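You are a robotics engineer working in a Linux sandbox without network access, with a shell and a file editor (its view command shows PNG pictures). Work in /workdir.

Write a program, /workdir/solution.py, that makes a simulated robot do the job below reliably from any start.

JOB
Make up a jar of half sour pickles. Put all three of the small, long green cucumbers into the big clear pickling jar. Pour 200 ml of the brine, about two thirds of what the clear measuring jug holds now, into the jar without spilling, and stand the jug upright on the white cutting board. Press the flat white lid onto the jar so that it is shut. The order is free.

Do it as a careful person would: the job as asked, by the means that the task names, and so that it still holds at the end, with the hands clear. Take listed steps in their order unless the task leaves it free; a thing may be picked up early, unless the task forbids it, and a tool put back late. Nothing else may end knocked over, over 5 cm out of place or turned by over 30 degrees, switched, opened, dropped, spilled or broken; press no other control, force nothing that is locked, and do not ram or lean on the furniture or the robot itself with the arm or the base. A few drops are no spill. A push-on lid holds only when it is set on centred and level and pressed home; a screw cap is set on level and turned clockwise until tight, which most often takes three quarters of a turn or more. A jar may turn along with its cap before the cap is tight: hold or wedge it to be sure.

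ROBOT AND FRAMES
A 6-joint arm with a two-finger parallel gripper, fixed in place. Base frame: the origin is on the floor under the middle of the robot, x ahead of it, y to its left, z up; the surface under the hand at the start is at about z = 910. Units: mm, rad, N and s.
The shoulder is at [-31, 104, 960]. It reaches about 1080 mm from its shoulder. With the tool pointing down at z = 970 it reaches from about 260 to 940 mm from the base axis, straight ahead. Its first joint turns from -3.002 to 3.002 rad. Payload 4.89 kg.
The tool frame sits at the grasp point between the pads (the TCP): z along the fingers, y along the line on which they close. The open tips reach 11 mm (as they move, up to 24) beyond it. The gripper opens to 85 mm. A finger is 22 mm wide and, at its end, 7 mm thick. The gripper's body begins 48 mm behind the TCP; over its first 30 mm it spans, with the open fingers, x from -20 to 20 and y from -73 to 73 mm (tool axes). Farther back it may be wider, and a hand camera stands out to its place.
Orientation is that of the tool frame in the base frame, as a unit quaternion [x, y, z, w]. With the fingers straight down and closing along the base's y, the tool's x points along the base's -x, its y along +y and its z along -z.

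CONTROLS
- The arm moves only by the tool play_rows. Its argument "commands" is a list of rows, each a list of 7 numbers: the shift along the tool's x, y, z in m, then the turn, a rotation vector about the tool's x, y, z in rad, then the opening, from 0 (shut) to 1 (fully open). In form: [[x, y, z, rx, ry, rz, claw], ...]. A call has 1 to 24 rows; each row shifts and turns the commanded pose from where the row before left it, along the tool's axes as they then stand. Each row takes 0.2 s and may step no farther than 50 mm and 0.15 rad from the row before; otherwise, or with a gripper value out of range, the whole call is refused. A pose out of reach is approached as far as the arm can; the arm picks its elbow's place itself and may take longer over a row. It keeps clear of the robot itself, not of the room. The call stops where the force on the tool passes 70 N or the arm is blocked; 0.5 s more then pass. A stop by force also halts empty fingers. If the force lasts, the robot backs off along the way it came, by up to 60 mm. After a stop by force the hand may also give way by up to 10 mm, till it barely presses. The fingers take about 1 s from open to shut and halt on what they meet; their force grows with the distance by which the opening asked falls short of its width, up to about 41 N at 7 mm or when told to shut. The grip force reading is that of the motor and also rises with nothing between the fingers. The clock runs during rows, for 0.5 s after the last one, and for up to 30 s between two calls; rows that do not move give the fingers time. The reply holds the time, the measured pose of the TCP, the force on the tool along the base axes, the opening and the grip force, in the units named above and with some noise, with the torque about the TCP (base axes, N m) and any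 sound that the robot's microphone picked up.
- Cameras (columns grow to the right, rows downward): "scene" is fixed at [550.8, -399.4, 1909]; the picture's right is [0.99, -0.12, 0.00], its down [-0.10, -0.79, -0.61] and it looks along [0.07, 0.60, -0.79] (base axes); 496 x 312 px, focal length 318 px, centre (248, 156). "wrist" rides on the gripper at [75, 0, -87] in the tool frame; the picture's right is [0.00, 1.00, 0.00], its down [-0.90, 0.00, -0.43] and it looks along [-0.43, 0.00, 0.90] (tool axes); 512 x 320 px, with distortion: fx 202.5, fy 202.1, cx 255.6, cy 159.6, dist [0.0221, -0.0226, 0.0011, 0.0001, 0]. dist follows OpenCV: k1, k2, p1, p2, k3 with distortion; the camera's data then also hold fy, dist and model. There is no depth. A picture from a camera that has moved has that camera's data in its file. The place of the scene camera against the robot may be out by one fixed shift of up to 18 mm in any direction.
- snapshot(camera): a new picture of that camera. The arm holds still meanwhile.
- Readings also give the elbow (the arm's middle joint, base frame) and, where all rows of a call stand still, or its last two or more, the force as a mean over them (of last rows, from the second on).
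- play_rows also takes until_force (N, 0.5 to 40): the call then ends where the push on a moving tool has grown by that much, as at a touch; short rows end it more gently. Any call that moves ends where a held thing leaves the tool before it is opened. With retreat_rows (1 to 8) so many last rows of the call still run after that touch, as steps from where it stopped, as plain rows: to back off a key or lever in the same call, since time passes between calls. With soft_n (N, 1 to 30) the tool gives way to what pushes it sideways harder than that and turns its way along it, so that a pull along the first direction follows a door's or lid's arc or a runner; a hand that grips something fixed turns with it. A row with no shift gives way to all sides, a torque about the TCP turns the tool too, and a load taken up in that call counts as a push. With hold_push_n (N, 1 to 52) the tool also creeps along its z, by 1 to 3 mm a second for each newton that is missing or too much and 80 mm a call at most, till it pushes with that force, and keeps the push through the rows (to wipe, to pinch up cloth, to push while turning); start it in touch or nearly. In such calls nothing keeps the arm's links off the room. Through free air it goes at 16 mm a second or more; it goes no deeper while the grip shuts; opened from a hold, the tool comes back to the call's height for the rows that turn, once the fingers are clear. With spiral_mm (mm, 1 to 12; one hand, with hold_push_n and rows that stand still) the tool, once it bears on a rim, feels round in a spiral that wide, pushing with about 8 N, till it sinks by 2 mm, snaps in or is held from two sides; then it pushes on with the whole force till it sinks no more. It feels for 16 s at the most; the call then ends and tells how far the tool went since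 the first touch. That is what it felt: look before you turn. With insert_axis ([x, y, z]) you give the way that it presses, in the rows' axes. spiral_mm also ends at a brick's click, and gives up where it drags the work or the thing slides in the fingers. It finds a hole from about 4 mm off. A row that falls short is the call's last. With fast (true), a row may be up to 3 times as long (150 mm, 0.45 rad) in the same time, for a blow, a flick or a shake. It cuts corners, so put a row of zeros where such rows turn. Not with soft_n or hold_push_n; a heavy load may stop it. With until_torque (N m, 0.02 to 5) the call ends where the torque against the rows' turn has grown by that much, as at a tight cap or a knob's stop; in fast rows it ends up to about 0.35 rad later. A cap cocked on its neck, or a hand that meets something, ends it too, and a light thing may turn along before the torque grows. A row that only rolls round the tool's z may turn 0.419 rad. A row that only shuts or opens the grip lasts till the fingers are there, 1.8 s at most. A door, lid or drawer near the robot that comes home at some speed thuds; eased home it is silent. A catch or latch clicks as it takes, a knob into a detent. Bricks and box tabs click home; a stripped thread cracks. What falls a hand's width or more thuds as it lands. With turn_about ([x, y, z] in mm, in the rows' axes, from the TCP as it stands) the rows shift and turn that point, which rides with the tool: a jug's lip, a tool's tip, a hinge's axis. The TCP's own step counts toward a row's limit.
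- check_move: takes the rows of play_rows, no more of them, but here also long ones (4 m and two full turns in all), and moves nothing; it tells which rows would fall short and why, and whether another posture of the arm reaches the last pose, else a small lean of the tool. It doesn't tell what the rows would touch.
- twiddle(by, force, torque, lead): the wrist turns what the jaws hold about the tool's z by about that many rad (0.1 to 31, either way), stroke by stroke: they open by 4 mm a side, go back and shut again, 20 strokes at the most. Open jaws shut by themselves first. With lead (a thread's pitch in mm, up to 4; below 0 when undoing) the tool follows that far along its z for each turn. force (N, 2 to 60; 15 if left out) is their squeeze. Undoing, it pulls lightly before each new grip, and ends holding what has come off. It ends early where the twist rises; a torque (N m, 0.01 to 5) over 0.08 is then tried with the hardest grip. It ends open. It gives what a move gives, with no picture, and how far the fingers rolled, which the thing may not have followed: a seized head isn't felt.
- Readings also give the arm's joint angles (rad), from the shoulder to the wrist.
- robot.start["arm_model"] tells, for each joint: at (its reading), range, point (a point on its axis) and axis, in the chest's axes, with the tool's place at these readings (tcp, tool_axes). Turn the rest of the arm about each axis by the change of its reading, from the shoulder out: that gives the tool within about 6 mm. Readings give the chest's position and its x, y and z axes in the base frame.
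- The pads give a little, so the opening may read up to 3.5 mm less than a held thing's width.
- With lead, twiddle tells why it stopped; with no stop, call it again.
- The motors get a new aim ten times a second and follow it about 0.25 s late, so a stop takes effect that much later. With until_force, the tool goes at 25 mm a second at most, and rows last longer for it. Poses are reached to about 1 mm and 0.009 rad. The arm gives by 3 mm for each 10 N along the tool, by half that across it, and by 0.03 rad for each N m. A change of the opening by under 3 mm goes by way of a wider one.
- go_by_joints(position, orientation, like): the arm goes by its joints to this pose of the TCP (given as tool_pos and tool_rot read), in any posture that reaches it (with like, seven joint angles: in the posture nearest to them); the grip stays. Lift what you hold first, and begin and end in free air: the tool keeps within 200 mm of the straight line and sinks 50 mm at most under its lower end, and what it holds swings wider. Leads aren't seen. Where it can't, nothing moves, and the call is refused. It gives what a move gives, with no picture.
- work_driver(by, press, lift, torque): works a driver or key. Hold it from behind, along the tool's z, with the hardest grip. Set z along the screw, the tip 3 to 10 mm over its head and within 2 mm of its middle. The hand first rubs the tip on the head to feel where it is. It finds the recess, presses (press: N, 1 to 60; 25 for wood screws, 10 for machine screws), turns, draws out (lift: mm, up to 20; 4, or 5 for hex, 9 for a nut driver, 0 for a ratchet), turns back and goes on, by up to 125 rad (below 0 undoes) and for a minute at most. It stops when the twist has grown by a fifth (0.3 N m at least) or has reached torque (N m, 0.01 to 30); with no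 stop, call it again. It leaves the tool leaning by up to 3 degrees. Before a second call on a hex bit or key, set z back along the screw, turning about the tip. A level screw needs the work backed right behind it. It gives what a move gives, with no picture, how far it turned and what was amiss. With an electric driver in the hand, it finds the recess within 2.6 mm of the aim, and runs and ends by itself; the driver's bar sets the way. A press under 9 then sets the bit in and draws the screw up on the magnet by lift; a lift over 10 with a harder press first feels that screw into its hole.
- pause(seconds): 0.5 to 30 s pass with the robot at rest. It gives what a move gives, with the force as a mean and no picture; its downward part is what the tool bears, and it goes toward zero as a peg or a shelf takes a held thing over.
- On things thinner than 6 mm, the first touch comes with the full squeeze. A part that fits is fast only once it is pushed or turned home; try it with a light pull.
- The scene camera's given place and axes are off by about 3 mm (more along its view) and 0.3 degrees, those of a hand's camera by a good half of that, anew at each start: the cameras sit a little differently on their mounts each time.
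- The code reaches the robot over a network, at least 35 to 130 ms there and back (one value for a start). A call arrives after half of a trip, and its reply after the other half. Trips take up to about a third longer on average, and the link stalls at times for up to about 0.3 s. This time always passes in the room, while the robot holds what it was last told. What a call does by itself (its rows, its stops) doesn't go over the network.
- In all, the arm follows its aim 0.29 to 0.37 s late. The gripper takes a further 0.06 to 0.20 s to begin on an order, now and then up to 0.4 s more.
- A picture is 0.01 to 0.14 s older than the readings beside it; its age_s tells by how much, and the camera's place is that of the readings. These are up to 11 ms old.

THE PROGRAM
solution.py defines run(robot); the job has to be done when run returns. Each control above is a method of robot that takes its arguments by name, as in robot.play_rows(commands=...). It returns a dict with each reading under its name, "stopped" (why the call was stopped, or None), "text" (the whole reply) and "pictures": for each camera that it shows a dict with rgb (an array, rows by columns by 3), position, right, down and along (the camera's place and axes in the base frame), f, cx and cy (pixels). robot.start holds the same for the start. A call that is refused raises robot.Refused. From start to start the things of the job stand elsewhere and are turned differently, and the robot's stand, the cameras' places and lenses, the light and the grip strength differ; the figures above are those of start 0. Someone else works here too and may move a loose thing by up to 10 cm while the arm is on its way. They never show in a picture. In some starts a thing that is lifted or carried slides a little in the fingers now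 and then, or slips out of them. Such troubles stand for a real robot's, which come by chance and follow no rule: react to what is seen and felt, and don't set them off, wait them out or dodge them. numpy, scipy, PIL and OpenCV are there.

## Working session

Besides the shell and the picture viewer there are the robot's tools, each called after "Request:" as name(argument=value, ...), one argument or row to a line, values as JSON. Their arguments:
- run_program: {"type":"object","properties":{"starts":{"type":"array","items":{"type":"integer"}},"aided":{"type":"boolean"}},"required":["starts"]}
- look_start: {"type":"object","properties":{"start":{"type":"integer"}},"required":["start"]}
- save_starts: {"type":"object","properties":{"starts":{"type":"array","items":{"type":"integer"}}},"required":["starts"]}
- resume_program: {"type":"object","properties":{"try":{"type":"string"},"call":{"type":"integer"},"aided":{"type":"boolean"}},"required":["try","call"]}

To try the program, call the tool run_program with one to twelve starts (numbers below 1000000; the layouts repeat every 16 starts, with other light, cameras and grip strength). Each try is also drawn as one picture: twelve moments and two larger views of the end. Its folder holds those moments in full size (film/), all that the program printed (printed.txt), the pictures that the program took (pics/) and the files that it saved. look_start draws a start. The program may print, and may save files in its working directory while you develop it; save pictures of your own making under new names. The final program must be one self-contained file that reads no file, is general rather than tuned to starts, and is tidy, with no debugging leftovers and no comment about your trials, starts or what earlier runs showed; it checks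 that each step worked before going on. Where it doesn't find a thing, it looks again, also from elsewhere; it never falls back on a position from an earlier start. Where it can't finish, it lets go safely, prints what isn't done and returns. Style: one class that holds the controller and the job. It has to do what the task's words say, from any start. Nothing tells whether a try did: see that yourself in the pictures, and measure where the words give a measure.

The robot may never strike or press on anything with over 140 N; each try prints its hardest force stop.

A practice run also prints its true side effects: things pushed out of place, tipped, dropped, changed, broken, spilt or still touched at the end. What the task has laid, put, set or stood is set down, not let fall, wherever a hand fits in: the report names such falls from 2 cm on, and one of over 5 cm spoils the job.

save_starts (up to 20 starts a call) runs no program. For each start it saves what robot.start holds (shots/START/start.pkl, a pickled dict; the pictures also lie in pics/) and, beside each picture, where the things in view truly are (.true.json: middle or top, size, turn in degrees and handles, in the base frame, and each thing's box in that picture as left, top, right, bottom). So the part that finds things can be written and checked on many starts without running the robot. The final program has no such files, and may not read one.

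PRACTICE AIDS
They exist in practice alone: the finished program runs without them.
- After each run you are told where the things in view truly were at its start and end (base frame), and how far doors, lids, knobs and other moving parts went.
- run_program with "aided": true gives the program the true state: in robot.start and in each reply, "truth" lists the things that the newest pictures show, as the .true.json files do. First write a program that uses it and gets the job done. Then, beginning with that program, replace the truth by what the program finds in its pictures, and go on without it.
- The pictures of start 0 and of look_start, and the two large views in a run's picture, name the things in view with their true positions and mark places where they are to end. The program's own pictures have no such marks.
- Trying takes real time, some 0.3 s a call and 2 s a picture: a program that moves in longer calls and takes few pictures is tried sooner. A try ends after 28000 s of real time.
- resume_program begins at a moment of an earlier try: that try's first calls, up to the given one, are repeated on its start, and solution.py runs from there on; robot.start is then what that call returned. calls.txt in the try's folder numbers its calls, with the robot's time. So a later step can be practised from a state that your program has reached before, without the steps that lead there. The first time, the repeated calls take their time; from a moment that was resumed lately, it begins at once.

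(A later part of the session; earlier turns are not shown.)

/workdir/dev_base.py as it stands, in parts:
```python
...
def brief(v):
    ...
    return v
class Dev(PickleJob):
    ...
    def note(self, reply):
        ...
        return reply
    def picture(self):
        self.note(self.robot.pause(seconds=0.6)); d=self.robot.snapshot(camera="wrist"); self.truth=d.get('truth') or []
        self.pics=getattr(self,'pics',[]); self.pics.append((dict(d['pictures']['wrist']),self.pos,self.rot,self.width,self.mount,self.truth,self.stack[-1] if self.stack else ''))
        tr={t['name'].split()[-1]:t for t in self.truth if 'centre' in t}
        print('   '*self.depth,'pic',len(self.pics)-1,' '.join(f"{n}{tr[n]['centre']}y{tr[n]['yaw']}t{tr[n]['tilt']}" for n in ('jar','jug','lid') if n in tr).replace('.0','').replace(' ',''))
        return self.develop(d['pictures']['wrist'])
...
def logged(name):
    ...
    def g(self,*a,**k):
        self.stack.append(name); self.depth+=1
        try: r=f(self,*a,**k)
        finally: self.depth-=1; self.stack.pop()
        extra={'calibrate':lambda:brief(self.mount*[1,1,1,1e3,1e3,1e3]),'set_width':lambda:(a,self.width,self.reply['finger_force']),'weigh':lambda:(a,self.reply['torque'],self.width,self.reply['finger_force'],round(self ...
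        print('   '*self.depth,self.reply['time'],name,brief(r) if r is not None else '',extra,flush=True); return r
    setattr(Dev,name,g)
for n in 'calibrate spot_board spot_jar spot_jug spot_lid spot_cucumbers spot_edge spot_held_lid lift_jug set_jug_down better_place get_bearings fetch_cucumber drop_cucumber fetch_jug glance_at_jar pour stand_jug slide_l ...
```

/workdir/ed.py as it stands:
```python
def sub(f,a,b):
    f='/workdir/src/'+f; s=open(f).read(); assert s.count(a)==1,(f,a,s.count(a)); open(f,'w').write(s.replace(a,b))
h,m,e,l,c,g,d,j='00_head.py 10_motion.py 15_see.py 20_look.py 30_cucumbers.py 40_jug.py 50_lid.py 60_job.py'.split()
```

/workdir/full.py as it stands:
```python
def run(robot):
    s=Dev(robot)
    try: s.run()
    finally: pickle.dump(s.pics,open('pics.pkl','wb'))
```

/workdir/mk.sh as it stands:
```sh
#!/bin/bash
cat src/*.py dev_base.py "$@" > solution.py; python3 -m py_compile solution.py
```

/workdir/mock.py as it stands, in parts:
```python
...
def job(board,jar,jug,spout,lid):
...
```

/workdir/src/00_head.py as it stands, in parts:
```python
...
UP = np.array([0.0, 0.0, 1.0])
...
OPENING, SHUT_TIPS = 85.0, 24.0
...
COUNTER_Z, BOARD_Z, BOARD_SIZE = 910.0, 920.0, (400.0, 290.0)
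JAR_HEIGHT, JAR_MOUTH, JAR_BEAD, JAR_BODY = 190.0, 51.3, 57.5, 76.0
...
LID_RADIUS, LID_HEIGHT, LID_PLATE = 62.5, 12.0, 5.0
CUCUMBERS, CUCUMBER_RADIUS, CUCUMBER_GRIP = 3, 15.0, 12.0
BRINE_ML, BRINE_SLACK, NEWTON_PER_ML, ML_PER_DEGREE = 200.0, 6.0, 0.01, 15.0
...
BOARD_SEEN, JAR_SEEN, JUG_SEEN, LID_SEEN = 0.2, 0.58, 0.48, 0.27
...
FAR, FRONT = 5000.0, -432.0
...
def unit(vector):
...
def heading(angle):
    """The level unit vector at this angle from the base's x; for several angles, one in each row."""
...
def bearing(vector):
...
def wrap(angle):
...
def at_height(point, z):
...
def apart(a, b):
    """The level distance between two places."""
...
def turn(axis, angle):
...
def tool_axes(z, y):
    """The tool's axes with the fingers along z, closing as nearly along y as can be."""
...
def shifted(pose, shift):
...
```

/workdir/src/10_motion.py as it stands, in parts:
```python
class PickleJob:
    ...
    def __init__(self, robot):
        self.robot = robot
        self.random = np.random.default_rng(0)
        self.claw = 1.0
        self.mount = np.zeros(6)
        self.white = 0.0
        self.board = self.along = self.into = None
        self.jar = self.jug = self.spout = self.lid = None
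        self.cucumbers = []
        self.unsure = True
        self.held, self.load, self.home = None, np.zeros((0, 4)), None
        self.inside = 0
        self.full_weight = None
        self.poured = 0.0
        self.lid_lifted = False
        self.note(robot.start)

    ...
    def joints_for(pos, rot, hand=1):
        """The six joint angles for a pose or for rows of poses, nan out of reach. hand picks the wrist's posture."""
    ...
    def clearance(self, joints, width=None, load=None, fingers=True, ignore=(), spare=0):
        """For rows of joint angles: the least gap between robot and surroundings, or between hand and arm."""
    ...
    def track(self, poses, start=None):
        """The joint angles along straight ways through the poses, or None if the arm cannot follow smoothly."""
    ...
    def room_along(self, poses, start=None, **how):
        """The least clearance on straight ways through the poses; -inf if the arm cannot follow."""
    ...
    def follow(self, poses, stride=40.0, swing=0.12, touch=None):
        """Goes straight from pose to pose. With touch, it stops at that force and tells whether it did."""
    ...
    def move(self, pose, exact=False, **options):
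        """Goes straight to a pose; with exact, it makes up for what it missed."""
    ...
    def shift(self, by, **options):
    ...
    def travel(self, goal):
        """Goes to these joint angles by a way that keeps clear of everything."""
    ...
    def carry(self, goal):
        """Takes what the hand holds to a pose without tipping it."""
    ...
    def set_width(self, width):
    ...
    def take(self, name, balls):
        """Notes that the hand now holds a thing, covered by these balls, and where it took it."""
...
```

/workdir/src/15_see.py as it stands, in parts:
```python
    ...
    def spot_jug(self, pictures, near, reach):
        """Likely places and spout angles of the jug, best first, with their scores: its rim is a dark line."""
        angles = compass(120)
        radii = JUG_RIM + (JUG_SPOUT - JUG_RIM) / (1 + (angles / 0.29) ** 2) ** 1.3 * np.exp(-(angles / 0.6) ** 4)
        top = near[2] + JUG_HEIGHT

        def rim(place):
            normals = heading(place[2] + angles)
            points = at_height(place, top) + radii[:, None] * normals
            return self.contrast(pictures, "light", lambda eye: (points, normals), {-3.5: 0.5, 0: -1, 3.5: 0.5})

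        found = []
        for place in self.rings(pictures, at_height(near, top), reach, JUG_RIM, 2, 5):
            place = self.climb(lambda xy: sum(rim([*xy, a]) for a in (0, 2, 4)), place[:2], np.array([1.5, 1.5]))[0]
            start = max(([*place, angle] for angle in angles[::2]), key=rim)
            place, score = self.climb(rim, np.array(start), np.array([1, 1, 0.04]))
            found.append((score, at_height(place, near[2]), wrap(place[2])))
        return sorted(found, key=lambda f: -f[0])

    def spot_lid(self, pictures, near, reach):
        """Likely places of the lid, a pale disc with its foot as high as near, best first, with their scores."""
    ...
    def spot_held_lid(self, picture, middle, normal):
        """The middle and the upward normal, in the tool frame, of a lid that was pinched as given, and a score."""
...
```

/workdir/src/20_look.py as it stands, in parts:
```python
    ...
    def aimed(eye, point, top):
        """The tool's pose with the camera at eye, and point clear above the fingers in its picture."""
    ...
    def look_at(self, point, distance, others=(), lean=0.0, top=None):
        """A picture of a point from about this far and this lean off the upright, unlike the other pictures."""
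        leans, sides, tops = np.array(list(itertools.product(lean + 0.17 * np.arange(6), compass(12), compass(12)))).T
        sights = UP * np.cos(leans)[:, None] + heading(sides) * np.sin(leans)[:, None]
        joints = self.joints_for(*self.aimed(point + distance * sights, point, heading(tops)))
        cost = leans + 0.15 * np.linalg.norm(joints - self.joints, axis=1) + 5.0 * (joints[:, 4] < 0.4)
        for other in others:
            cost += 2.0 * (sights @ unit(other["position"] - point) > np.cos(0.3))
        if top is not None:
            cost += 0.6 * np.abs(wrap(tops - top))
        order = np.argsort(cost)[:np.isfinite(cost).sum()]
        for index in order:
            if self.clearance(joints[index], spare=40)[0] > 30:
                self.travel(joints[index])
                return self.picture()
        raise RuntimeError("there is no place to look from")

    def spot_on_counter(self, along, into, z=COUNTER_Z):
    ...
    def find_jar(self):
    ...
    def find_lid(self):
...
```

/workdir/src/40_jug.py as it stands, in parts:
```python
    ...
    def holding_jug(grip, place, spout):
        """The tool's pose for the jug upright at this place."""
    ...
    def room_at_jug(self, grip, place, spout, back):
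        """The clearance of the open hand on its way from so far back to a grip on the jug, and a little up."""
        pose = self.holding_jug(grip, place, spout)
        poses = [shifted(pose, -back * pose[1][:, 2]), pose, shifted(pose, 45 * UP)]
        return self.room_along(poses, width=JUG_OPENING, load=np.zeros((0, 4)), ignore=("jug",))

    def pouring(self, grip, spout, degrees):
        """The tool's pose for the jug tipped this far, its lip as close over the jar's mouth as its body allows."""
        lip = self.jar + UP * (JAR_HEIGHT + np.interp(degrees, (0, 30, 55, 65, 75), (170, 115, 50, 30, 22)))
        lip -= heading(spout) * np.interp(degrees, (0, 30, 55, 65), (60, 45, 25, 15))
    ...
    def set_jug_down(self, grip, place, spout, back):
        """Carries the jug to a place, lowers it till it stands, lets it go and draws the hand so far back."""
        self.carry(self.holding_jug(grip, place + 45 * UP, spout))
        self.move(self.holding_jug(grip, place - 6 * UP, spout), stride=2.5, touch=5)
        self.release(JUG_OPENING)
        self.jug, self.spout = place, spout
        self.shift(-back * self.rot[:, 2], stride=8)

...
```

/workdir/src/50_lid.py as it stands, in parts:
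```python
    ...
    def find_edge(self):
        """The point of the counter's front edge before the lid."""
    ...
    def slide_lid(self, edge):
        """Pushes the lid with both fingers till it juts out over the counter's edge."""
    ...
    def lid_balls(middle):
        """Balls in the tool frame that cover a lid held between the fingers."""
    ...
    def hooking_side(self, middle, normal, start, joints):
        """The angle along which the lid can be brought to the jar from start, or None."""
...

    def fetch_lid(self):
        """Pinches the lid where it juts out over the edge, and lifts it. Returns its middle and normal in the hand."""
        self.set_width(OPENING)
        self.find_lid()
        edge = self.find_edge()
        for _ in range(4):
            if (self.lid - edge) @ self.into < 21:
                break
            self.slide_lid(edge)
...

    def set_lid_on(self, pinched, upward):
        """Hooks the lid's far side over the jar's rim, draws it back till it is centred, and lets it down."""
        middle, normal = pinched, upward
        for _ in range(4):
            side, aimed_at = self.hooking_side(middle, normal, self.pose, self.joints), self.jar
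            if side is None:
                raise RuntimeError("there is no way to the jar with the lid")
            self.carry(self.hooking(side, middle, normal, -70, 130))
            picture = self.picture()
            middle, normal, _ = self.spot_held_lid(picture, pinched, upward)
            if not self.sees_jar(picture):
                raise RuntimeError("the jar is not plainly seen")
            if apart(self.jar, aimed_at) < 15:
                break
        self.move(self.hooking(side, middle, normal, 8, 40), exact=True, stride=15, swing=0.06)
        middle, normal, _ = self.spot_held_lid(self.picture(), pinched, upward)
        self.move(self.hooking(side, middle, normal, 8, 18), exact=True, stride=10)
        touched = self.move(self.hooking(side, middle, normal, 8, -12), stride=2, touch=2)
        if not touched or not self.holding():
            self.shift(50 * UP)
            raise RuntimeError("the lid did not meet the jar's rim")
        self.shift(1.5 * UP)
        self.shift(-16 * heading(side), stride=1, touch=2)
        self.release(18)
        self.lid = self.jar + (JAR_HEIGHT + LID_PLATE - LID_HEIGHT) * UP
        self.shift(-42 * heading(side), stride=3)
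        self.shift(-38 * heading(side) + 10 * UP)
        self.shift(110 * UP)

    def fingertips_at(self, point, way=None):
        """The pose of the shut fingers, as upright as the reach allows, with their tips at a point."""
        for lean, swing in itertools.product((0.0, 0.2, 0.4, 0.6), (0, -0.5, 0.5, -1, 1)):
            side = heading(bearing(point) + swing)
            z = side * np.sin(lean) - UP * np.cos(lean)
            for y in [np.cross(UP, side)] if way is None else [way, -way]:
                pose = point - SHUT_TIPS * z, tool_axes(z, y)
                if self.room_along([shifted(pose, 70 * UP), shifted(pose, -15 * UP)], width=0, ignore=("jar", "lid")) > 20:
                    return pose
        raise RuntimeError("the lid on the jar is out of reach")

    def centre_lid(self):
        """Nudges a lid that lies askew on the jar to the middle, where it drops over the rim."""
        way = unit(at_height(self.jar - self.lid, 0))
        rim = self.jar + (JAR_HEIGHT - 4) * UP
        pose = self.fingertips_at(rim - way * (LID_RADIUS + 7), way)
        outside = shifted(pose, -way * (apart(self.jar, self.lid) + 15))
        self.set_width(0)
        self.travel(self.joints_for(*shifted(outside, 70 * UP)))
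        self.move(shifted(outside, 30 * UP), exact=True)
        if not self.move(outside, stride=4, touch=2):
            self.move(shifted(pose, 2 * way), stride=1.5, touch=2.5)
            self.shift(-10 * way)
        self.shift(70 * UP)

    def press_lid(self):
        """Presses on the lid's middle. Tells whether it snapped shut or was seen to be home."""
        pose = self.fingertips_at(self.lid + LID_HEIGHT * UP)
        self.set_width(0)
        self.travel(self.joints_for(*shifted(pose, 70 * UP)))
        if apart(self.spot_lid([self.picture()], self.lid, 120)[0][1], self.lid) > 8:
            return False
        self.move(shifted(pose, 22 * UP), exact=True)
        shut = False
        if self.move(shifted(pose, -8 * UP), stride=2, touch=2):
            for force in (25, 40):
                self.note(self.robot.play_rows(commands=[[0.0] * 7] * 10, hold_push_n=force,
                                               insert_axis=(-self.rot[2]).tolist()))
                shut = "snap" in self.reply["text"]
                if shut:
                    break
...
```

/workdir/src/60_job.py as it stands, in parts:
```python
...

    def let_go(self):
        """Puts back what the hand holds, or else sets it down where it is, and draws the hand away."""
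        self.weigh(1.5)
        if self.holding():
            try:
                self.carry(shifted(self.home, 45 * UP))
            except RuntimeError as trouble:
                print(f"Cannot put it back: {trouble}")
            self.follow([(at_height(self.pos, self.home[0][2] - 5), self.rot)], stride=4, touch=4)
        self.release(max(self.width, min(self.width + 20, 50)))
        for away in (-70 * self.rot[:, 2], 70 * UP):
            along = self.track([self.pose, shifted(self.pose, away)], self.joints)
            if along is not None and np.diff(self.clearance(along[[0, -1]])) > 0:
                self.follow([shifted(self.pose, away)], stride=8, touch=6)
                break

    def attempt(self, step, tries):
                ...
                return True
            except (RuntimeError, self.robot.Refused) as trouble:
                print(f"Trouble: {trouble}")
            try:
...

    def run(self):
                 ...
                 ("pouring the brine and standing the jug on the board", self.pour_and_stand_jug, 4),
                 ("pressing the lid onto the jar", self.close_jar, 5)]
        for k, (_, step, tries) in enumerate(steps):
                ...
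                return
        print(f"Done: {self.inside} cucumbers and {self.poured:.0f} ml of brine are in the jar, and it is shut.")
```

Request:
run_program(
  starts=[1],
  aided=true,
)

```text
start 1: the program crashed; ended at 404 s after 157 calls; force stops 0; side effects: jug tipped; spilled 87 ml or g; something was spilt; picture: runs/023_start1/film.png
truly, at the start (base frame, mm): pickling cucumber middle [439.0, 637.0, 935.0], turned -129.0 degrees; pickling jar middle [626.0, 373.0, 1005.0], turned 48.0 degrees; pickling cucumber middle [312.0, 679.0, 934.0], turned 18.0 degrees; pickling cucumber middle [519.0, 558.0, 934.0], turned -90.0 degrees; measuring jug middle [696.0, 185.0, 982.0], turned 34.0 degrees; cutting board top [430.0, 629.0, 920.0], turned -45.0 degrees
truly, at the end (base frame, mm): pickling cucumber middle [484.0, 680.0, 936.0], turned -33.0 degrees; pickling jar middle [626.0, 373.0, 1005.0], turned 48.0 degrees; pickling cucumber middle [335.0, 688.0, 934.0], turned 63.0 degrees; pickling cucumber middle [519.0, 558.0, 934.0], turned -90.0 degrees; measuring jug middle [427.0, 663.0, 969.0], turned 63.0 degrees; cancel button middle [829.0, 525.0, 987.0], slid to -0.0 (shut 0.0, open 2.0); browning dial middle [826.0, 521.0, 948.0], turned to 0.0 degrees (shut 0.0, open 250.0); toaster lever middle [874.0, 577.0, 1020.0], slid to -0.0 (shut 0.0, open 48.0); cutting board middle [444.0, 615.0, 915.0], turned -44.0 degrees; lime middle [778.0, 661.0, 933.0], turned -35.0 degrees; toaster middle [901.0, 608.0, 990.0], turned -41.0 degrees; box flap middle [856.0, 736.0, 1146.0], turned to -0.0 degrees (shut 0.0, open 150.0); lime middle [740.0, 714.0, 933.0], turned 35.0 degrees
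truly, parts that move: toaster lever slides from 0 (shut) to 48 (open) mm: -0 at the start, -0 to -0 on the way, -0 at the end; cancel button slides from 0 (shut) to 2 (open) mm: -0 at the start, -0 to -0 on the way, -0 at the end; browning dial turns from 0 (shut) to 250 (open) degrees: 0 at the start, 0 to 0 on the way, 0 at the end; box flap turns from 0 (shut) to 150 (open) degrees: -0 at the start, -0 to -0 on the way, -0 at the end; blender speed dial turns from 0 (shut) to 120 (open) degrees: 0 at the start, 0 to 0 on the way, 0 at the end
663,970]y64t86
 346.1 spot_jug [[0.22, [392.9, 714.5, 920.0], 0.66], [0.18, [394.4, 634.2, 920.0], 0.31], [0.12, [424.8, 749.7, 920.0], -1.39]] 
 pic 18 jar[626,373,1005]y48t0jug[426,663,970]y64t86
 350.2 spot_jug [[0.22, [508.6, 568.8, 920.0], 2.0], [0.18, [412.3, 636.7, 920.0], -1.35], [0.18, [509.8, 704.0, 920.0], 1.46]] 
 pic 19 jar[626,373,1005]y48t0jug[426,663,970]y63t86lid[587,-7,916]y-45t0
 pic 20 jar[626,373,1005]y48t0jug[427,663,969]y63t86
 pic 21 jar[626,373,1005]y48t0jug[1252,218,1148]y-105t0
 pic 22 jar[626,373,1005]y48t0jug[427,663,969]y63t86lid[587,-7,916]y-45t0
 pic 23 jar[626,373,1005]y48t0jug[427,663,969]y63t86lid[587,-7,916]y-45t0
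 389.4 spot_jug [[0.24, [635.0, 372.3, 910.0], 2.03], [0.21, [1009.2, 530.6, 910.0], 3.09], [0.15, [968.0, 412.5, 910.0], 1.45]] 
 pic 24 jar[626,373,1005]y48t0jug[427,663,969]y63t86
 396.6 spot_jug [[0.42, [624.1, 372.8, 910.0], -1.45], [0.24, [777.1, 368.9, 910.0], 1.67], [0.16, [740.0, 411.6, 910.0], 0.19]] 
 pic 25 jar[626,373,1005]y48t0jug[427,663,969]y63t86
 400.1 spot_jug [[0.27, [634.1, 386.4, 910.0], -2.09], [0.21, [611.5, 351.8, 910.0], 0.31], [0.21, [641.6, 356.7, 910.0], 2.83]] 
 pic 26 jar[626,373,1005]y48t0jug[427,663,969]y63t86
 404.0 spot_jug [[0.32, [630.1, 382.7, 910.0], -0.61], [0.18, [701.0, 283.1, 910.0], 2.63], [0.18, [751.8, 345.5, 910.0], -1.03]] 
Traceback (most recent call last):
  File "solution.py", line 1324, in run
    s.get_bearings(); s.pour_and_stand_jug(); s.close_jar()
                      ~~~~~~~~~~~~~~~~~~~~^^
  File "solution.py", line 1042, in pour_and_stand_jug
    if self.jug_on_board():
       ~~~~~~~~~~~~~~~~~^^
  File "solution.py", line 1031, in jug_on_board
    self.find_jug()
    ~~~~~~~~~~~~~^^
  File "solution.py", line 720, in find_jug
    self.jug, self.spout = self.find("jug", self.spot_jug, JUG_SEEN, [self.jug], JUG_HEIGHT)
                           ~~~~~~~~~^^^^^^^^^^^^^^^^^^^^^^^^^^^^^^^^^^^^^^^^^^^^^^^^^^^^^^^^
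  File "solution.py", line 706, in find
    pictures.append(self.look_at(place + height * UP, 240, pictures, lean))
                    ~~~~~~~~~~~~^^^^^^^^^^^^^^^^^^^^^^^^^^^^^^^^^^^^^^^^^^
  File "solution.py", line 662, in look_at
    raise RuntimeError("there is no place to look from")
RuntimeError: there is no place to look from
```

```bash
cd /workdir && sed -n 14,75p runs/023_start1/printed.txt | cut -c1-190
```

```text
    45.5 spot_lid [[0.41, [587.2, -6.7, 910.0]], [0.1, [471.5, 444.9, 910.0]], [0.08, [597.5, 584.3, 910.0]]] 
    pic 8 jar[626,373,1005]y48t0jug[696,185,982]y34t0lid[587,-7,916]y-45t0
    56.3 spot_jug [[0.85, [684.8, 177.3, 910.0], -2.55], [0.22, [750.6, 82.0, 910.0], 1.25], [0.21, [744.9, 304.2, 910.0], 2.32]] 
    pic 9 jar[626,373,1005]y48t0jug[696,185,982]y34t0
    60.1 spot_jar [[0.76, [626.4, 372.1, 910.0]], [0.38, [520.5, 376.8, 910.0]], [0.19, [517.9, 429.2, 910.0]]] 
 60.1 get_bearings  
 pic 10 jar[626,373,1005]y48t0jug[696,185,982]y34t0
 62.7 spot_jar [[0.77, [626.2, 371.7, 910.0]], [0.36, [620.2, 478.7, 910.0]], [0.25, [526.3, 379.4, 910.0]]] 
 pic 11 jar[626,373,1005]y48t0jug[696,185,982]y34t0lid[587,-7,916]y-45t0
 65.9 spot_jug [[0.83, [684.8, 177.3, 910.0], -2.54], [0.22, [745.1, 303.6, 910.0], 2.31], [0.16, [628.9, 293.0, 910.0], -1.47]] 
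       65.9 pouring_side -3.14 
       65.9 standing_place [[423.8, 607.0, 920.0], 2.79] 
    65.9 better_place [[[-1.7, 56.7, 136.0], '..'], [684.8, 177.3, 910.0], -2.89] 
    91.0 lift_jug  
    93.6 weigh 4.54 ((2,), [-0.2, -0.15, 0.04], 5.0, 28.7, 0)
    pic 12 jar[626,373,1005]y48t0jug[699,186,1025]y33t2lid[587,-7,916]y-45t0
       102.1 carry  
       * 106.7 [702.4, 122.3, 1049.1] [-1.2, 0.5, -3.3] [-0.02, -0.03, 0.04] 5.0 27.4 ['stopped in row 20: the force on the tool changed by as much as was ask']
    111.6 set_jug_down  
    pic 13 jar[626,373,1005]y48t0jug[701,177,982]y14t0lid[587,-7,916]y-45t0
    117.2 spot_jug [[0.83, [687.3, 172.7, 910.0], -2.91], [0.19, [580.5, 251.9, 910.0], -0.21], [0.19, [623.8, 43.1, 910.0], -3.05]] 
    117.2 pouring_side -3.14 
    117.2 standing_place [[423.8, 607.0, 920.0], 2.79] 
    143.4 lift_jug  
    146.0 weigh 4.58 ((2,), [0.09, -0.4, 0.01], 10.2, 29.9, 0)
    pic 14 jar[626,373,1005]y48t0jug[703,176,1024]y14t3lid[587,-7,916]y-45t0
 147.2 fetch_jug [[-96.0, 9.0, 104.3], '..'] 
    177.9 weigh 4.5 ((30,), [0.07, -0.38, 0.0], 10.2, 29.6, 0)
       186.6 carry  
       pic 15 jar[626,373,1005]y48t0jug[568,243,1250]y9t14
       187.8 spot_jar [[0.93, [627.8, 372.3, 910.0]], [0.35, [635.7, 325.9, 910.0]], [0.25, [664.9, 458.3, 910.0]]] 
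    187.8 glance_at_jar  
    187.8 pouring_side -3.14 
    195.5 carry  
    207.6 weigh 4.38 ((1.5,), [-0.05, -0.02, 0.03], 10.2, 29.5, 0)
    211.2 weigh 4.38 ((3,), [-0.05, 0.0, -0.04], 10.2, 29.7, 0)
    216.4 weigh 3.67 ((1.5,), [-0.04, 0.0, 0.0], 10.2, 30.3, 12)
    220.0 weigh 3.59 ((3,), [-0.04, 0.02, 0.03], 10.2, 29.6, 12)
    225.2 weigh 3.42 ((1.5,), [-0.07, 0.03, -0.01], 10.2, 29.8, 91)
    233.8 weigh 3.02 ((8,), [-0.02, 0.02, 0.0], 10.2, 29.6, 91)
    238.3 weigh 2.96 ((1.5,), [-0.01, 0.01, -0.01], 10.2, 29.1, 148)
    258.9 weigh 2.68 ((20,), [-0.04, 0.0, 0.02], 10.2, 29.6, 148)
    262.3 weigh 2.65 ((1.5,), [-0.02, 0.02, 0.03], 10.2, 30.0, 182)
    282.9 weigh 2.65 ((20,), [-0.04, 0.0, -0.01], 10.2, 29.6, 182)
    286.3 weigh 2.54 ((1.5,), [-0.04, 0.04, -0.01], 10.2, 29.7, 185)
    306.9 weigh 2.48 ((20,), [-0.03, 0.09, 0.01], 10.2, 30.0, 185)
 314.8 pour  
    314.8 standing_place [[423.8, 607.0, 920.0], 2.79] 
       325.9 carry  
       * 327.8 [510.7, 565.3, 1059.4] [-0.7, -1.1, -1.1] [-0.02, -0.08, 0.03] 10.2 29.9 ['stopped in row 7: the force on the tool changed by as much as was aske']
    333.5 set_jug_down  
 333.5 stand_jug  
 pic 16 jar[626,373,1005]y48t0jug[426,663,970]y64t86
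 342.6 spot_jug [[0.21, [386.7, 752.4, 920.0], 3.01], [0.16, [431.2, 704.7, 920.0], 3.1], [0.16, [419.6, 620.8, 920.0], 0.35]] 
 pic 17 jar[626,373,1005]y48t0jug[426,663,970]y64t86
 346.1 spot_jug [[0.22, [392.9, 714.5, 920.0], 0.66], [0.18, [394.4, 634.2, 920.0], 0.31], [0.12, [424.8, 749.7, 920.0], -1.39]] 
 pic 18 jar[626,373,1005]y48t0jug[426,663,970]y64t86
 350.2 spot_jug [[0.22, [508.6, 568.8, 920.0], 2.0], [0.18, [412.3, 636.7, 920.0], -1.35], [0.18, [509.8, 704.0, 920.0], 1.46]] 
 pic 19 jar[626,373,1005]y48t0jug[426,663,970]y63t86lid[587,-7,916]y-45t0
 pic 20 jar[626,373,1005]y48t0jug[427,663,969]y63t86
 pic 21 jar[626,373,1005]y48t0jug[1252,218,1148]y-105t0
 pic 22 jar[626,373,1005]y48t0jug[427,663,969]y63t86lid[587,-7,916]y-45t0
```

View /workdir/runs/023_start1/film.png

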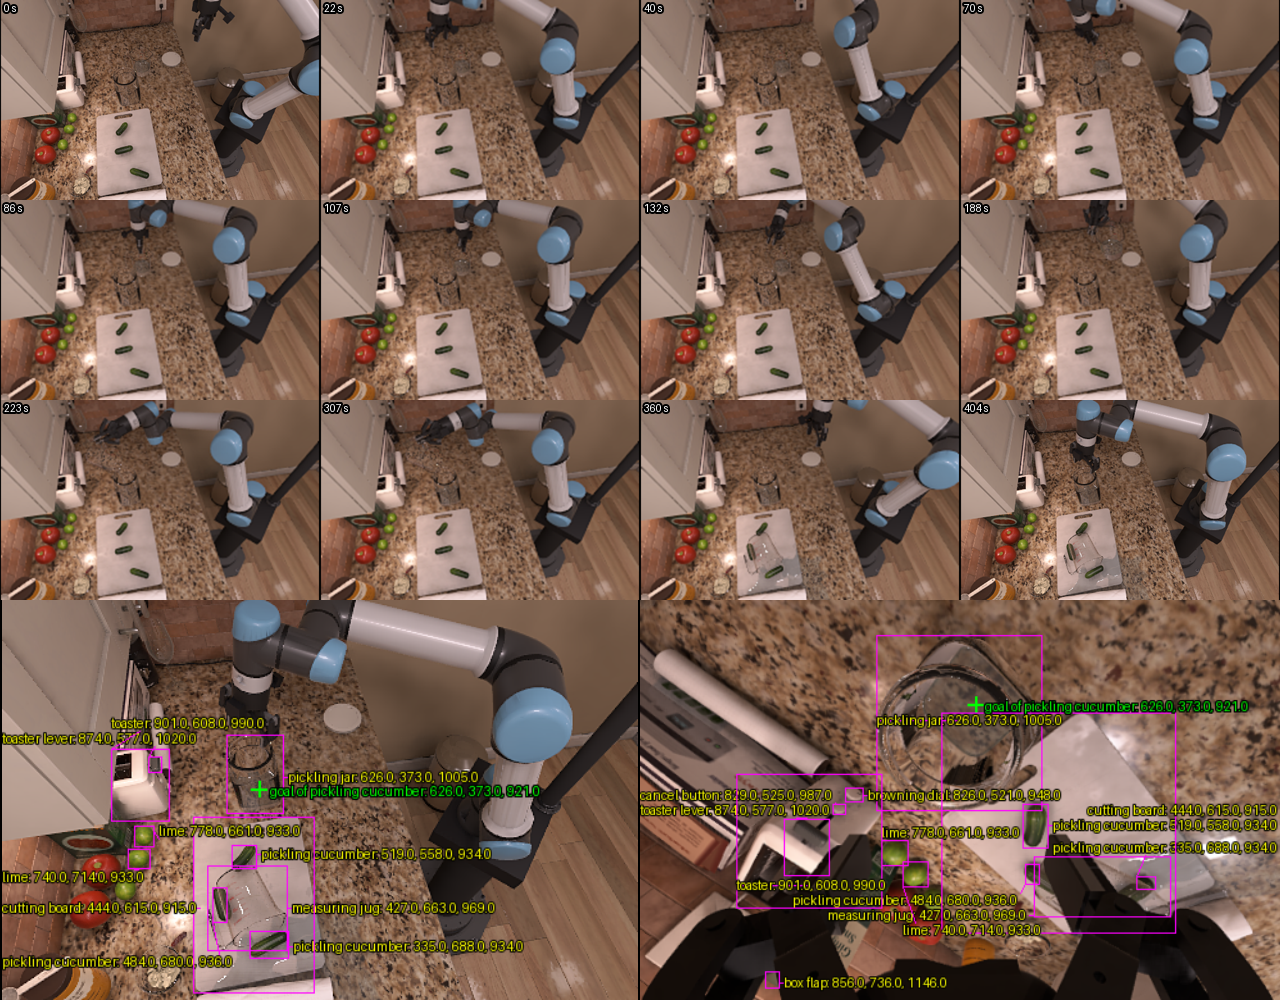

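```bash
cd /workdir && python3 - <<'E'
from ed import *
sub(g,'''        self.carry(self.holding_jug(grip, place + 45 * UP, spout))
        self.move(self.holding_jug(grip, place - 6 * UP, spout), stride=2.5, touch=5)
''','''        pose = self.holding_jug(grip, place, spout)
        self.carry(shifted(pose, 45 * UP))
        self.move(shifted(pose, -6 * UP), stride=2.5, touch=5)
        if self.pos[2] > pose[0][2] + 20:
            self.shift(20 * UP)
            raise RuntimeError("something is in the way under the jug")
''')
sub(e,'''            found.append((score, at_height(place, near[2]), wrap(place[2])))''','''            found.append((score * (apart(place, self.jar) > 60), at_height(place, near[2]), wrap(place[2])))''')
sub(l,'''        joints = self.joints_for(*self.aimed(point + distance * sights, point, heading(tops)))
        cost = leans + 0.15 * np.linalg.norm(joints - self.joints, axis=1) + 5.0 * (joints[:, 4] < 0.4)
        for other in others:
            cost += 2.0 * (sights @ unit(other["position"] - point) > np.cos(0.3))
        if top is not None:
            cost += 0.6 * np.abs(wrap(tops - top))
        order = np.argsort(cost)[:np.isfinite(cost).sum()]
        for index in order:
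            if self.clearance(joints[index], spare=40)[0] > 30:
                self.travel(joints[index])
                return self.picture()
''','''        for far in (distance, distance + 100, distance + 200):
            joints = self.joints_for(*self.aimed(point + far * sights, point, heading(tops)))
            cost = leans + 0.15 * np.linalg.norm(joints - self.joints, axis=1) + 5.0 * (joints[:, 4] < 0.4)
            for other in others:
                cost += 2.0 * (sights @ unit(other["position"] - point) > np.cos(0.3))
            if top is not None:
                cost += 0.6 * np.abs(wrap(tops - top))
            for index in np.argsort(cost)[:np.isfinite(cost).sum()]:
                if self.clearance(joints[index], spare=40)[0] > 30:
                    self.travel(joints[index])
                    return self.picture()
''')
sub(c,'''        self.cucumbers = []
''','''        self.cucumbers = []
''')
s=open('src/50_lid.py').read()
a=s.index("    def fetch_lid(self):"); b=s.index("    def set_lid_on(")
s=s[:a]+'''    def bring_lid_to_edge(self):
        """Slides the lid till enough of it juts out over the counter's edge to be pinched."""
        edge = self.find_edge()
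        for _ in range(4):
            self.find_lid()
            if (self.lid - edge) @ self.into < 21:
                return
            self.slide_lid(edge)
        raise RuntimeError("the lid does not come to the counter's edge")

    def lid_grip(self, facing):
        """The poses that pinch the lid and lift it, turned over if it lies on its back, and its normal in the hand."""
        rolls = (0,) if facing > 0 else (np.pi / 2, -np.pi / 2)
        for slant, up, roll in itertools.product((0.35, 0.2, 0.0, -0.2, -0.35, 0.5), (1, -1), rolls):
            way = turn(UP, slant) @ self.into
            rot, normal = tool_axes(way, up * UP), np.array([0.0, up * facing, 0.0])
            place = self.lid + LID_HEIGHT / 2 * UP - rot @ LID_PINCHED
            poses = [(place + shift, rot) for shift in (-60 * way, 0, 12 * UP)]
            poses += [(place + 110 * UP + 50 * self.into, rot @ turn(UP, k * roll)) for k in range(3)]
            along = self.track(poses)
            if along is not None and self.clearance(along, width=36, fingers=False, ignore=("lid",)).min() > 3:
                if self.hooking_side(LID_PINCHED, normal, poses[-1], along[-1]) is not None:
                    return poses, normal
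        raise RuntimeError("there is no room to take the lid")

    def fetch_lid(self):
        """Pinches the lid where it juts out over the edge, and lifts it. Returns its upward normal in the hand."""
        self.find_lid()
        facing = 1
        if self.lid_lifted:
            facing = 1 if self.touch_lid() > -4 else -1
            self.shift(70 * UP)
        self.bring_lid_to_edge()
        (before, pose, *lift), normal = self.lid_grip(facing)
        self.set_width(36)
        self.travel(self.joints_for(*before))
        self.move(shifted(pose, -40 * pose[1][:, 2]), exact=True)
        if self.move(pose, stride=5, touch=3) and np.linalg.norm(self.pos - pose[0]) > 3:
            raise RuntimeError("the fingers met something on their way to the lid")
        self.set_width(0)
        if not 9 < self.width < 15:
            raise RuntimeError("the fingers missed the lid")
        self.take("lid", self.lid_balls(LID_PINCHED))
        self.lid_lifted = True
        self.follow(lift, stride=10, swing=0.08)
        return normal

'''+s[b:]
a=s.index("    def fingertips_at(")
s=s[:a]+'''    def fingertips_at(self, point, way=None):
        """The pose of the shut fingers, as upright as the reach allows, with their tips at a point."""
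        for lean, swing in itertools.product((0.0, 0.2, 0.4, 0.6), (0, -0.5, 0.5, -1, 1)):
            side = heading(bearing(point) + swing)
            z = side * np.sin(lean) - UP * np.cos(lean)
            for y in [np.cross(UP, side)] if way is None else [way, -way]:
                pose = point - SHUT_TIPS * z + 11 * np.sin(lean) * UP, tool_axes(z, y)
                poses = [shifted(pose, 70 * UP), shifted(pose, -12 * UP)]
                if self.room_along(poses, width=0, fingers=False, ignore=("jar", "lid")) > 20:
                    return pose
        raise RuntimeError("the lid is out of reach")

    def touch_lid(self):
        """Lowers the shut fingertips onto the lid's middle. Returns how much higher it is than was thought."""
        pose = self.fingertips_at(self.lid + LID_HEIGHT * UP)
        self.set_width(0)
        self.travel(self.joints_for(*shifted(pose, 70 * UP)))
        if apart(self.spot_lid([self.picture()], self.lid, 120)[0][1], self.lid) > 10:
            raise RuntimeError("the lid is no longer where it was")
        self.move(shifted(pose, 20 * UP), exact=True)
        self.move(shifted(pose, -11 * UP), stride=1.5, touch=2.5)
        return self.pos[2] - pose[0][2]

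    def centre_lid(self):
        """Nudges a lid that lies askew on the jar to the middle, where it drops over the rim."""
        way = unit(at_height(self.jar - self.lid, 0))
        pose = self.fingertips_at(self.jar + (JAR_HEIGHT - 4) * UP - way * (LID_RADIUS + 7), way)
        outside = shifted(pose, -way * (apart(self.jar, self.lid) + 15))
        self.travel(self.joints_for(*shifted(outside, 70 * UP)))
        self.move(shifted(outside, 30 * UP), exact=True)
        if not self.move(outside, stride=4, touch=2):
            self.move(shifted(pose, 2 * way), stride=1.5, touch=2.5)
            self.shift(-10 * way)
        self.shift(70 * UP)

    def press_lid(self):
        """Presses on the lid's middle if it lies level on the rim, else centres it. Tells whether it is now shut."""
        height, touched_at = self.touch_lid(), self.pos[2]
        shut = False
        for force in (25, 40) if abs(height) < 3 else ():
            self.note(self.robot.play_rows(commands=[[0.0] * 7] * 10, hold_push_n=force,
                                           insert_axis=(-self.rot[2]).tolist()))
            shut = "snap" in self.reply["text"] or height + self.pos[2] - touched_at < -1.5
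            if shut:
                break
        self.shift(70 * UP, stride=15)
        if not shut:
            self.centre_lid()
        return shut

    def lid_on_jar(self):
        """Looks at the top of the jar, and tells whether the lid lies there."""
        self.set_width(OPENING)
        top, pictures = self.jar + (JAR_HEIGHT + LID_PLATE - LID_HEIGHT) * UP, []
        for _ in range(2):
            pictures.append(self.look_at(top + LID_HEIGHT * UP, 240, pictures))
            score, place = self.spot_lid(pictures[-1:], top, 130)[0]
            if score > LID_SEEN:
                self.lid = place
                return True
        return False

    def close_jar(self):
        if not (self.lid_lifted and self.lid_on_jar()):
            self.find_jar()
            self.set_lid_on(self.fetch_lid())
        for _ in range(5):
            if not self.lid_on_jar():
                raise RuntimeError("the lid is not on the jar")
            if self.press_lid():
                return
        raise RuntimeError("the lid does not snap shut")
'''
open('src/50_lid.py','w').write(s)
sub(d,'''    def set_lid_on(self, pinched, upward):''','''    def set_lid_on(self, upward):''')
sub(d,'''        middle, normal = pinched, upward
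''','''        middle, normal = LID_PINCHED, upward
''')
sub(d,"self.spot_held_lid(picture, pinched, upward)","self.spot_held_lid(picture, LID_PINCHED, upward)")
sub(d,"self.spot_held_lid(self.picture(), pinched, upward)","self.spot_held_lid(self.picture(), LID_PINCHED, upward)")
sub(h,"CUCUMBERS, CUCUMBER_RADIUS","LID_PINCHED = np.array([0.0, 0.0, LID_RADIUS - 1])\nCUCUMBERS, CUCUMBER_RADIUS")
sub(j,'''            except (RuntimeError, self.robot.Refused) as trouble:
                print(f"Trouble: {trouble}")''','''            except Exception as trouble:
                self.tell(trouble)''')
sub(j,'''            except (RuntimeError, self.robot.Refused) as trouble:
                print(f"Trouble in letting go: {trouble}")''','''            except Exception as trouble:
                self.tell(trouble)''')
sub(j,'''                print(f"Cannot put it back: {trouble}")''','''                self.tell(trouble)''')
sub(j,'''    def let_go(self):''','''    def tell(self, trouble):
        print(f"Trouble at {self.reply['time']:.0f} s: {trouble}")

    def let_go(self):''')
sub(j,'''                 ("pressing the lid onto the jar", self.close_jar, 5)]''','''                 ("pressing the lid onto the jar", self.close_jar, 6),
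                 ("seeing that the jug still stands on the board", self.pour_and_stand_jug, 2)]''')
sub(j,'''        print(f"Done: {self.inside} cucumbers and {self.poured:.0f} ml of brine are in the jar, and it is shut.")
''','''        print(f"{self.inside} cucumbers and about {self.poured:.0f} ml of brine went into the jar, and it is shut.")
        if self.inside < CUCUMBERS:
            print(f"Not done: {CUCUMBERS - self.inside} of the cucumbers could not be found.")
''')
E
python3 - <<'E'
s=open('/workdir/dev_base.py').read()
s=s.replace("    def picture(self):","""    def tell(self,t):
        super().tell(t)
        if not isinstance(t,RuntimeError):
            import traceback; print(traceback.format_exc())
    def picture(self):""",1).replace("centre_lid press_lid","centre_lid press_lid touch_lid")
s=s.replace("'weigh':lambda","'press_lid':lambda:brief(self.pos),'weigh':lambda")
open('/workdir/dev_base.py','w').write(s)
E
./mk.sh full.py
cat > t9.py <<'E'
from mock import *
for k,d in D.items():
    t=d['t0']; s=job(t['board'],t['jar'],t['jug'],t['spout'],t['lid']); t0=time.time()
    s.jug=s.spot_on_counter(-10,-20,BOARD_Z); s.spout=-1
    s.lid=s.spot_on_counter(540,FRONT+15)
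    out=[]
    for facing in (1,-1):
        try:
            poses,n=s.lid_grip(facing); al=s.track(poses); side=s.hooking_side(LID_PINCHED,n,poses[-1],al[-1])
            out.append((round(wrap(bearing(poses[0][1][:,2])-np.pi/4),2),n[1],al[0].round(1).tolist(),None if side is None else round(side,2)))
        except RuntimeError as e: out.append(e)
    s.fingertips_at(s.jar+195*UP)
    print(k,out,round(time.time()-t0,1),flush=True)
E
python3 t9.py | sed 's/np.float64//g'
```

```text
16 [(0.35, (1.0), [-1.1, 0.7, 1.7, 0.8, 0.7, -1.6], (1.05)), (0.35, (1.0), [-1.1, 0.7, 1.7, 0.8, 0.7, 1.6], (1.05))] 12.6
17 [(0.35, (1.0), [-1.2, 0.6, 1.9, 0.9, 0.7, -1.6], (1.05)), (0.35, (-1.0), [-1.2, 0.6, 1.9, 0.9, 0.7, -1.6], (1.88))] 9.1
18 [(0.35, (1.0), [-1.2, 0.6, 1.9, 0.9, 0.7, -1.6], (0.42)), (0.35, (-1.0), [-1.2, 0.6, 1.9, 0.9, 0.7, -1.6], (1.68))] 7.1
19 [(0.35, (1.0), [-0.9, 0.7, 1.7, 0.8, 0.5, -1.6], None), (0.35, (1.0), [-0.9, 0.7, 1.7, 0.8, 0.5, 1.6], None)] 12.1
20 [(0.35, (1.0), [-1.1, 0.6, 1.9, 0.9, 0.6, -1.6], (0.63)), (0.35, (-1.0), [-1.1, 0.6, 1.9, 0.9, 0.6, -1.6], (1.68))] 4.6
21 [(0.35, (1.0), [-0.9, 0.7, 1.7, 0.8, 0.5, -1.6], (1.26)), (0.35, (-1.0), [-0.9, 0.7, 1.7, 0.8, 0.5, -1.6], (0.63))] 7.6
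22 [(0.35, (1.0), [-1.0, 0.7, 1.5, 0.7, 0.6, -1.6], (0.42)), (0.35, (-1.0), [-1.0, 0.7, 1.5, 0.7, 0.6, -1.6], (1.47))] 7.1
23 [(0.35, (1.0), [-1.2, 0.6, 1.9, 0.9, 0.7, -1.6], None), (0.35, (1.0), [-1.2, 0.6, 1.9, 0.9, 0.7, 1.6], (1.05))] 16.0
24 [(0.2, (1.0), [-1.1, 0.7, 1.7, 0.8, 0.5, -1.6], (1.05)), (0.35, (1.0), [-1.0, 0.7, 1.5, 0.7, 0.6, 1.6], None)] 16.7
25 [(0.35, (1.0), [-1.1, 0.7, 1.7, 0.8, 0.7, -1.6], (1.68)), (0.35, (-1.0), [-1.1, 0.7, 1.7, 0.8, 0.7, -1.6], (1.68))] 8.2
26 [(0.35, (1.0), [-0.9, 0.7, 1.7, 0.8, 0.5, -1.6], (0.84)), (0.35, (-1.0), [-0.9, 0.7, 1.7, 0.8, 0.5, -1.6], (1.68))] 8.8
27 [(0.0, (1.0), [-1.3, 0.4, 2.2, 1.0, 0.6, -1.6], (0.42)), (0.2, (1.0), [-1.2, 0.5, 2.0, 0.9, 0.7, 1.6], None)] 20.9
28 [(0.35, (1.0), [-1.2, 0.6, 1.9, 0.9, 0.7, -1.6], (1.68)), (0.35, (-1.0), [-1.2, 0.6, 1.9, 0.9, 0.7, -1.6], (1.68))] 5.3
29 [(0.35, (1.0), [-1.0, 0.7, 1.7, 0.8, 0.6, -1.6], (0.84)), (0.35, (-1.0), [-1.0, 0.7, 1.7, 0.8, 0.6, -1.6], (1.68))] 4.3
30 [(0.2, (1.0), [-1.1, 0.7, 1.7, 0.8, 0.5, -1.6], (1.05)), (0.35, (1.0), [-1.0, 0.7, 1.5, 0.7, 0.6, 1.6], None)] 9.2
31 [(0.35, (1.0), [-1.1, 0.7, 1.7, 0.8, 0.7, -1.6], (1.68)), (0.35, (-1.0), [-1.1, 0.7, 1.7, 0.8, 0.7, -1.6], (1.68))] 4.5
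```

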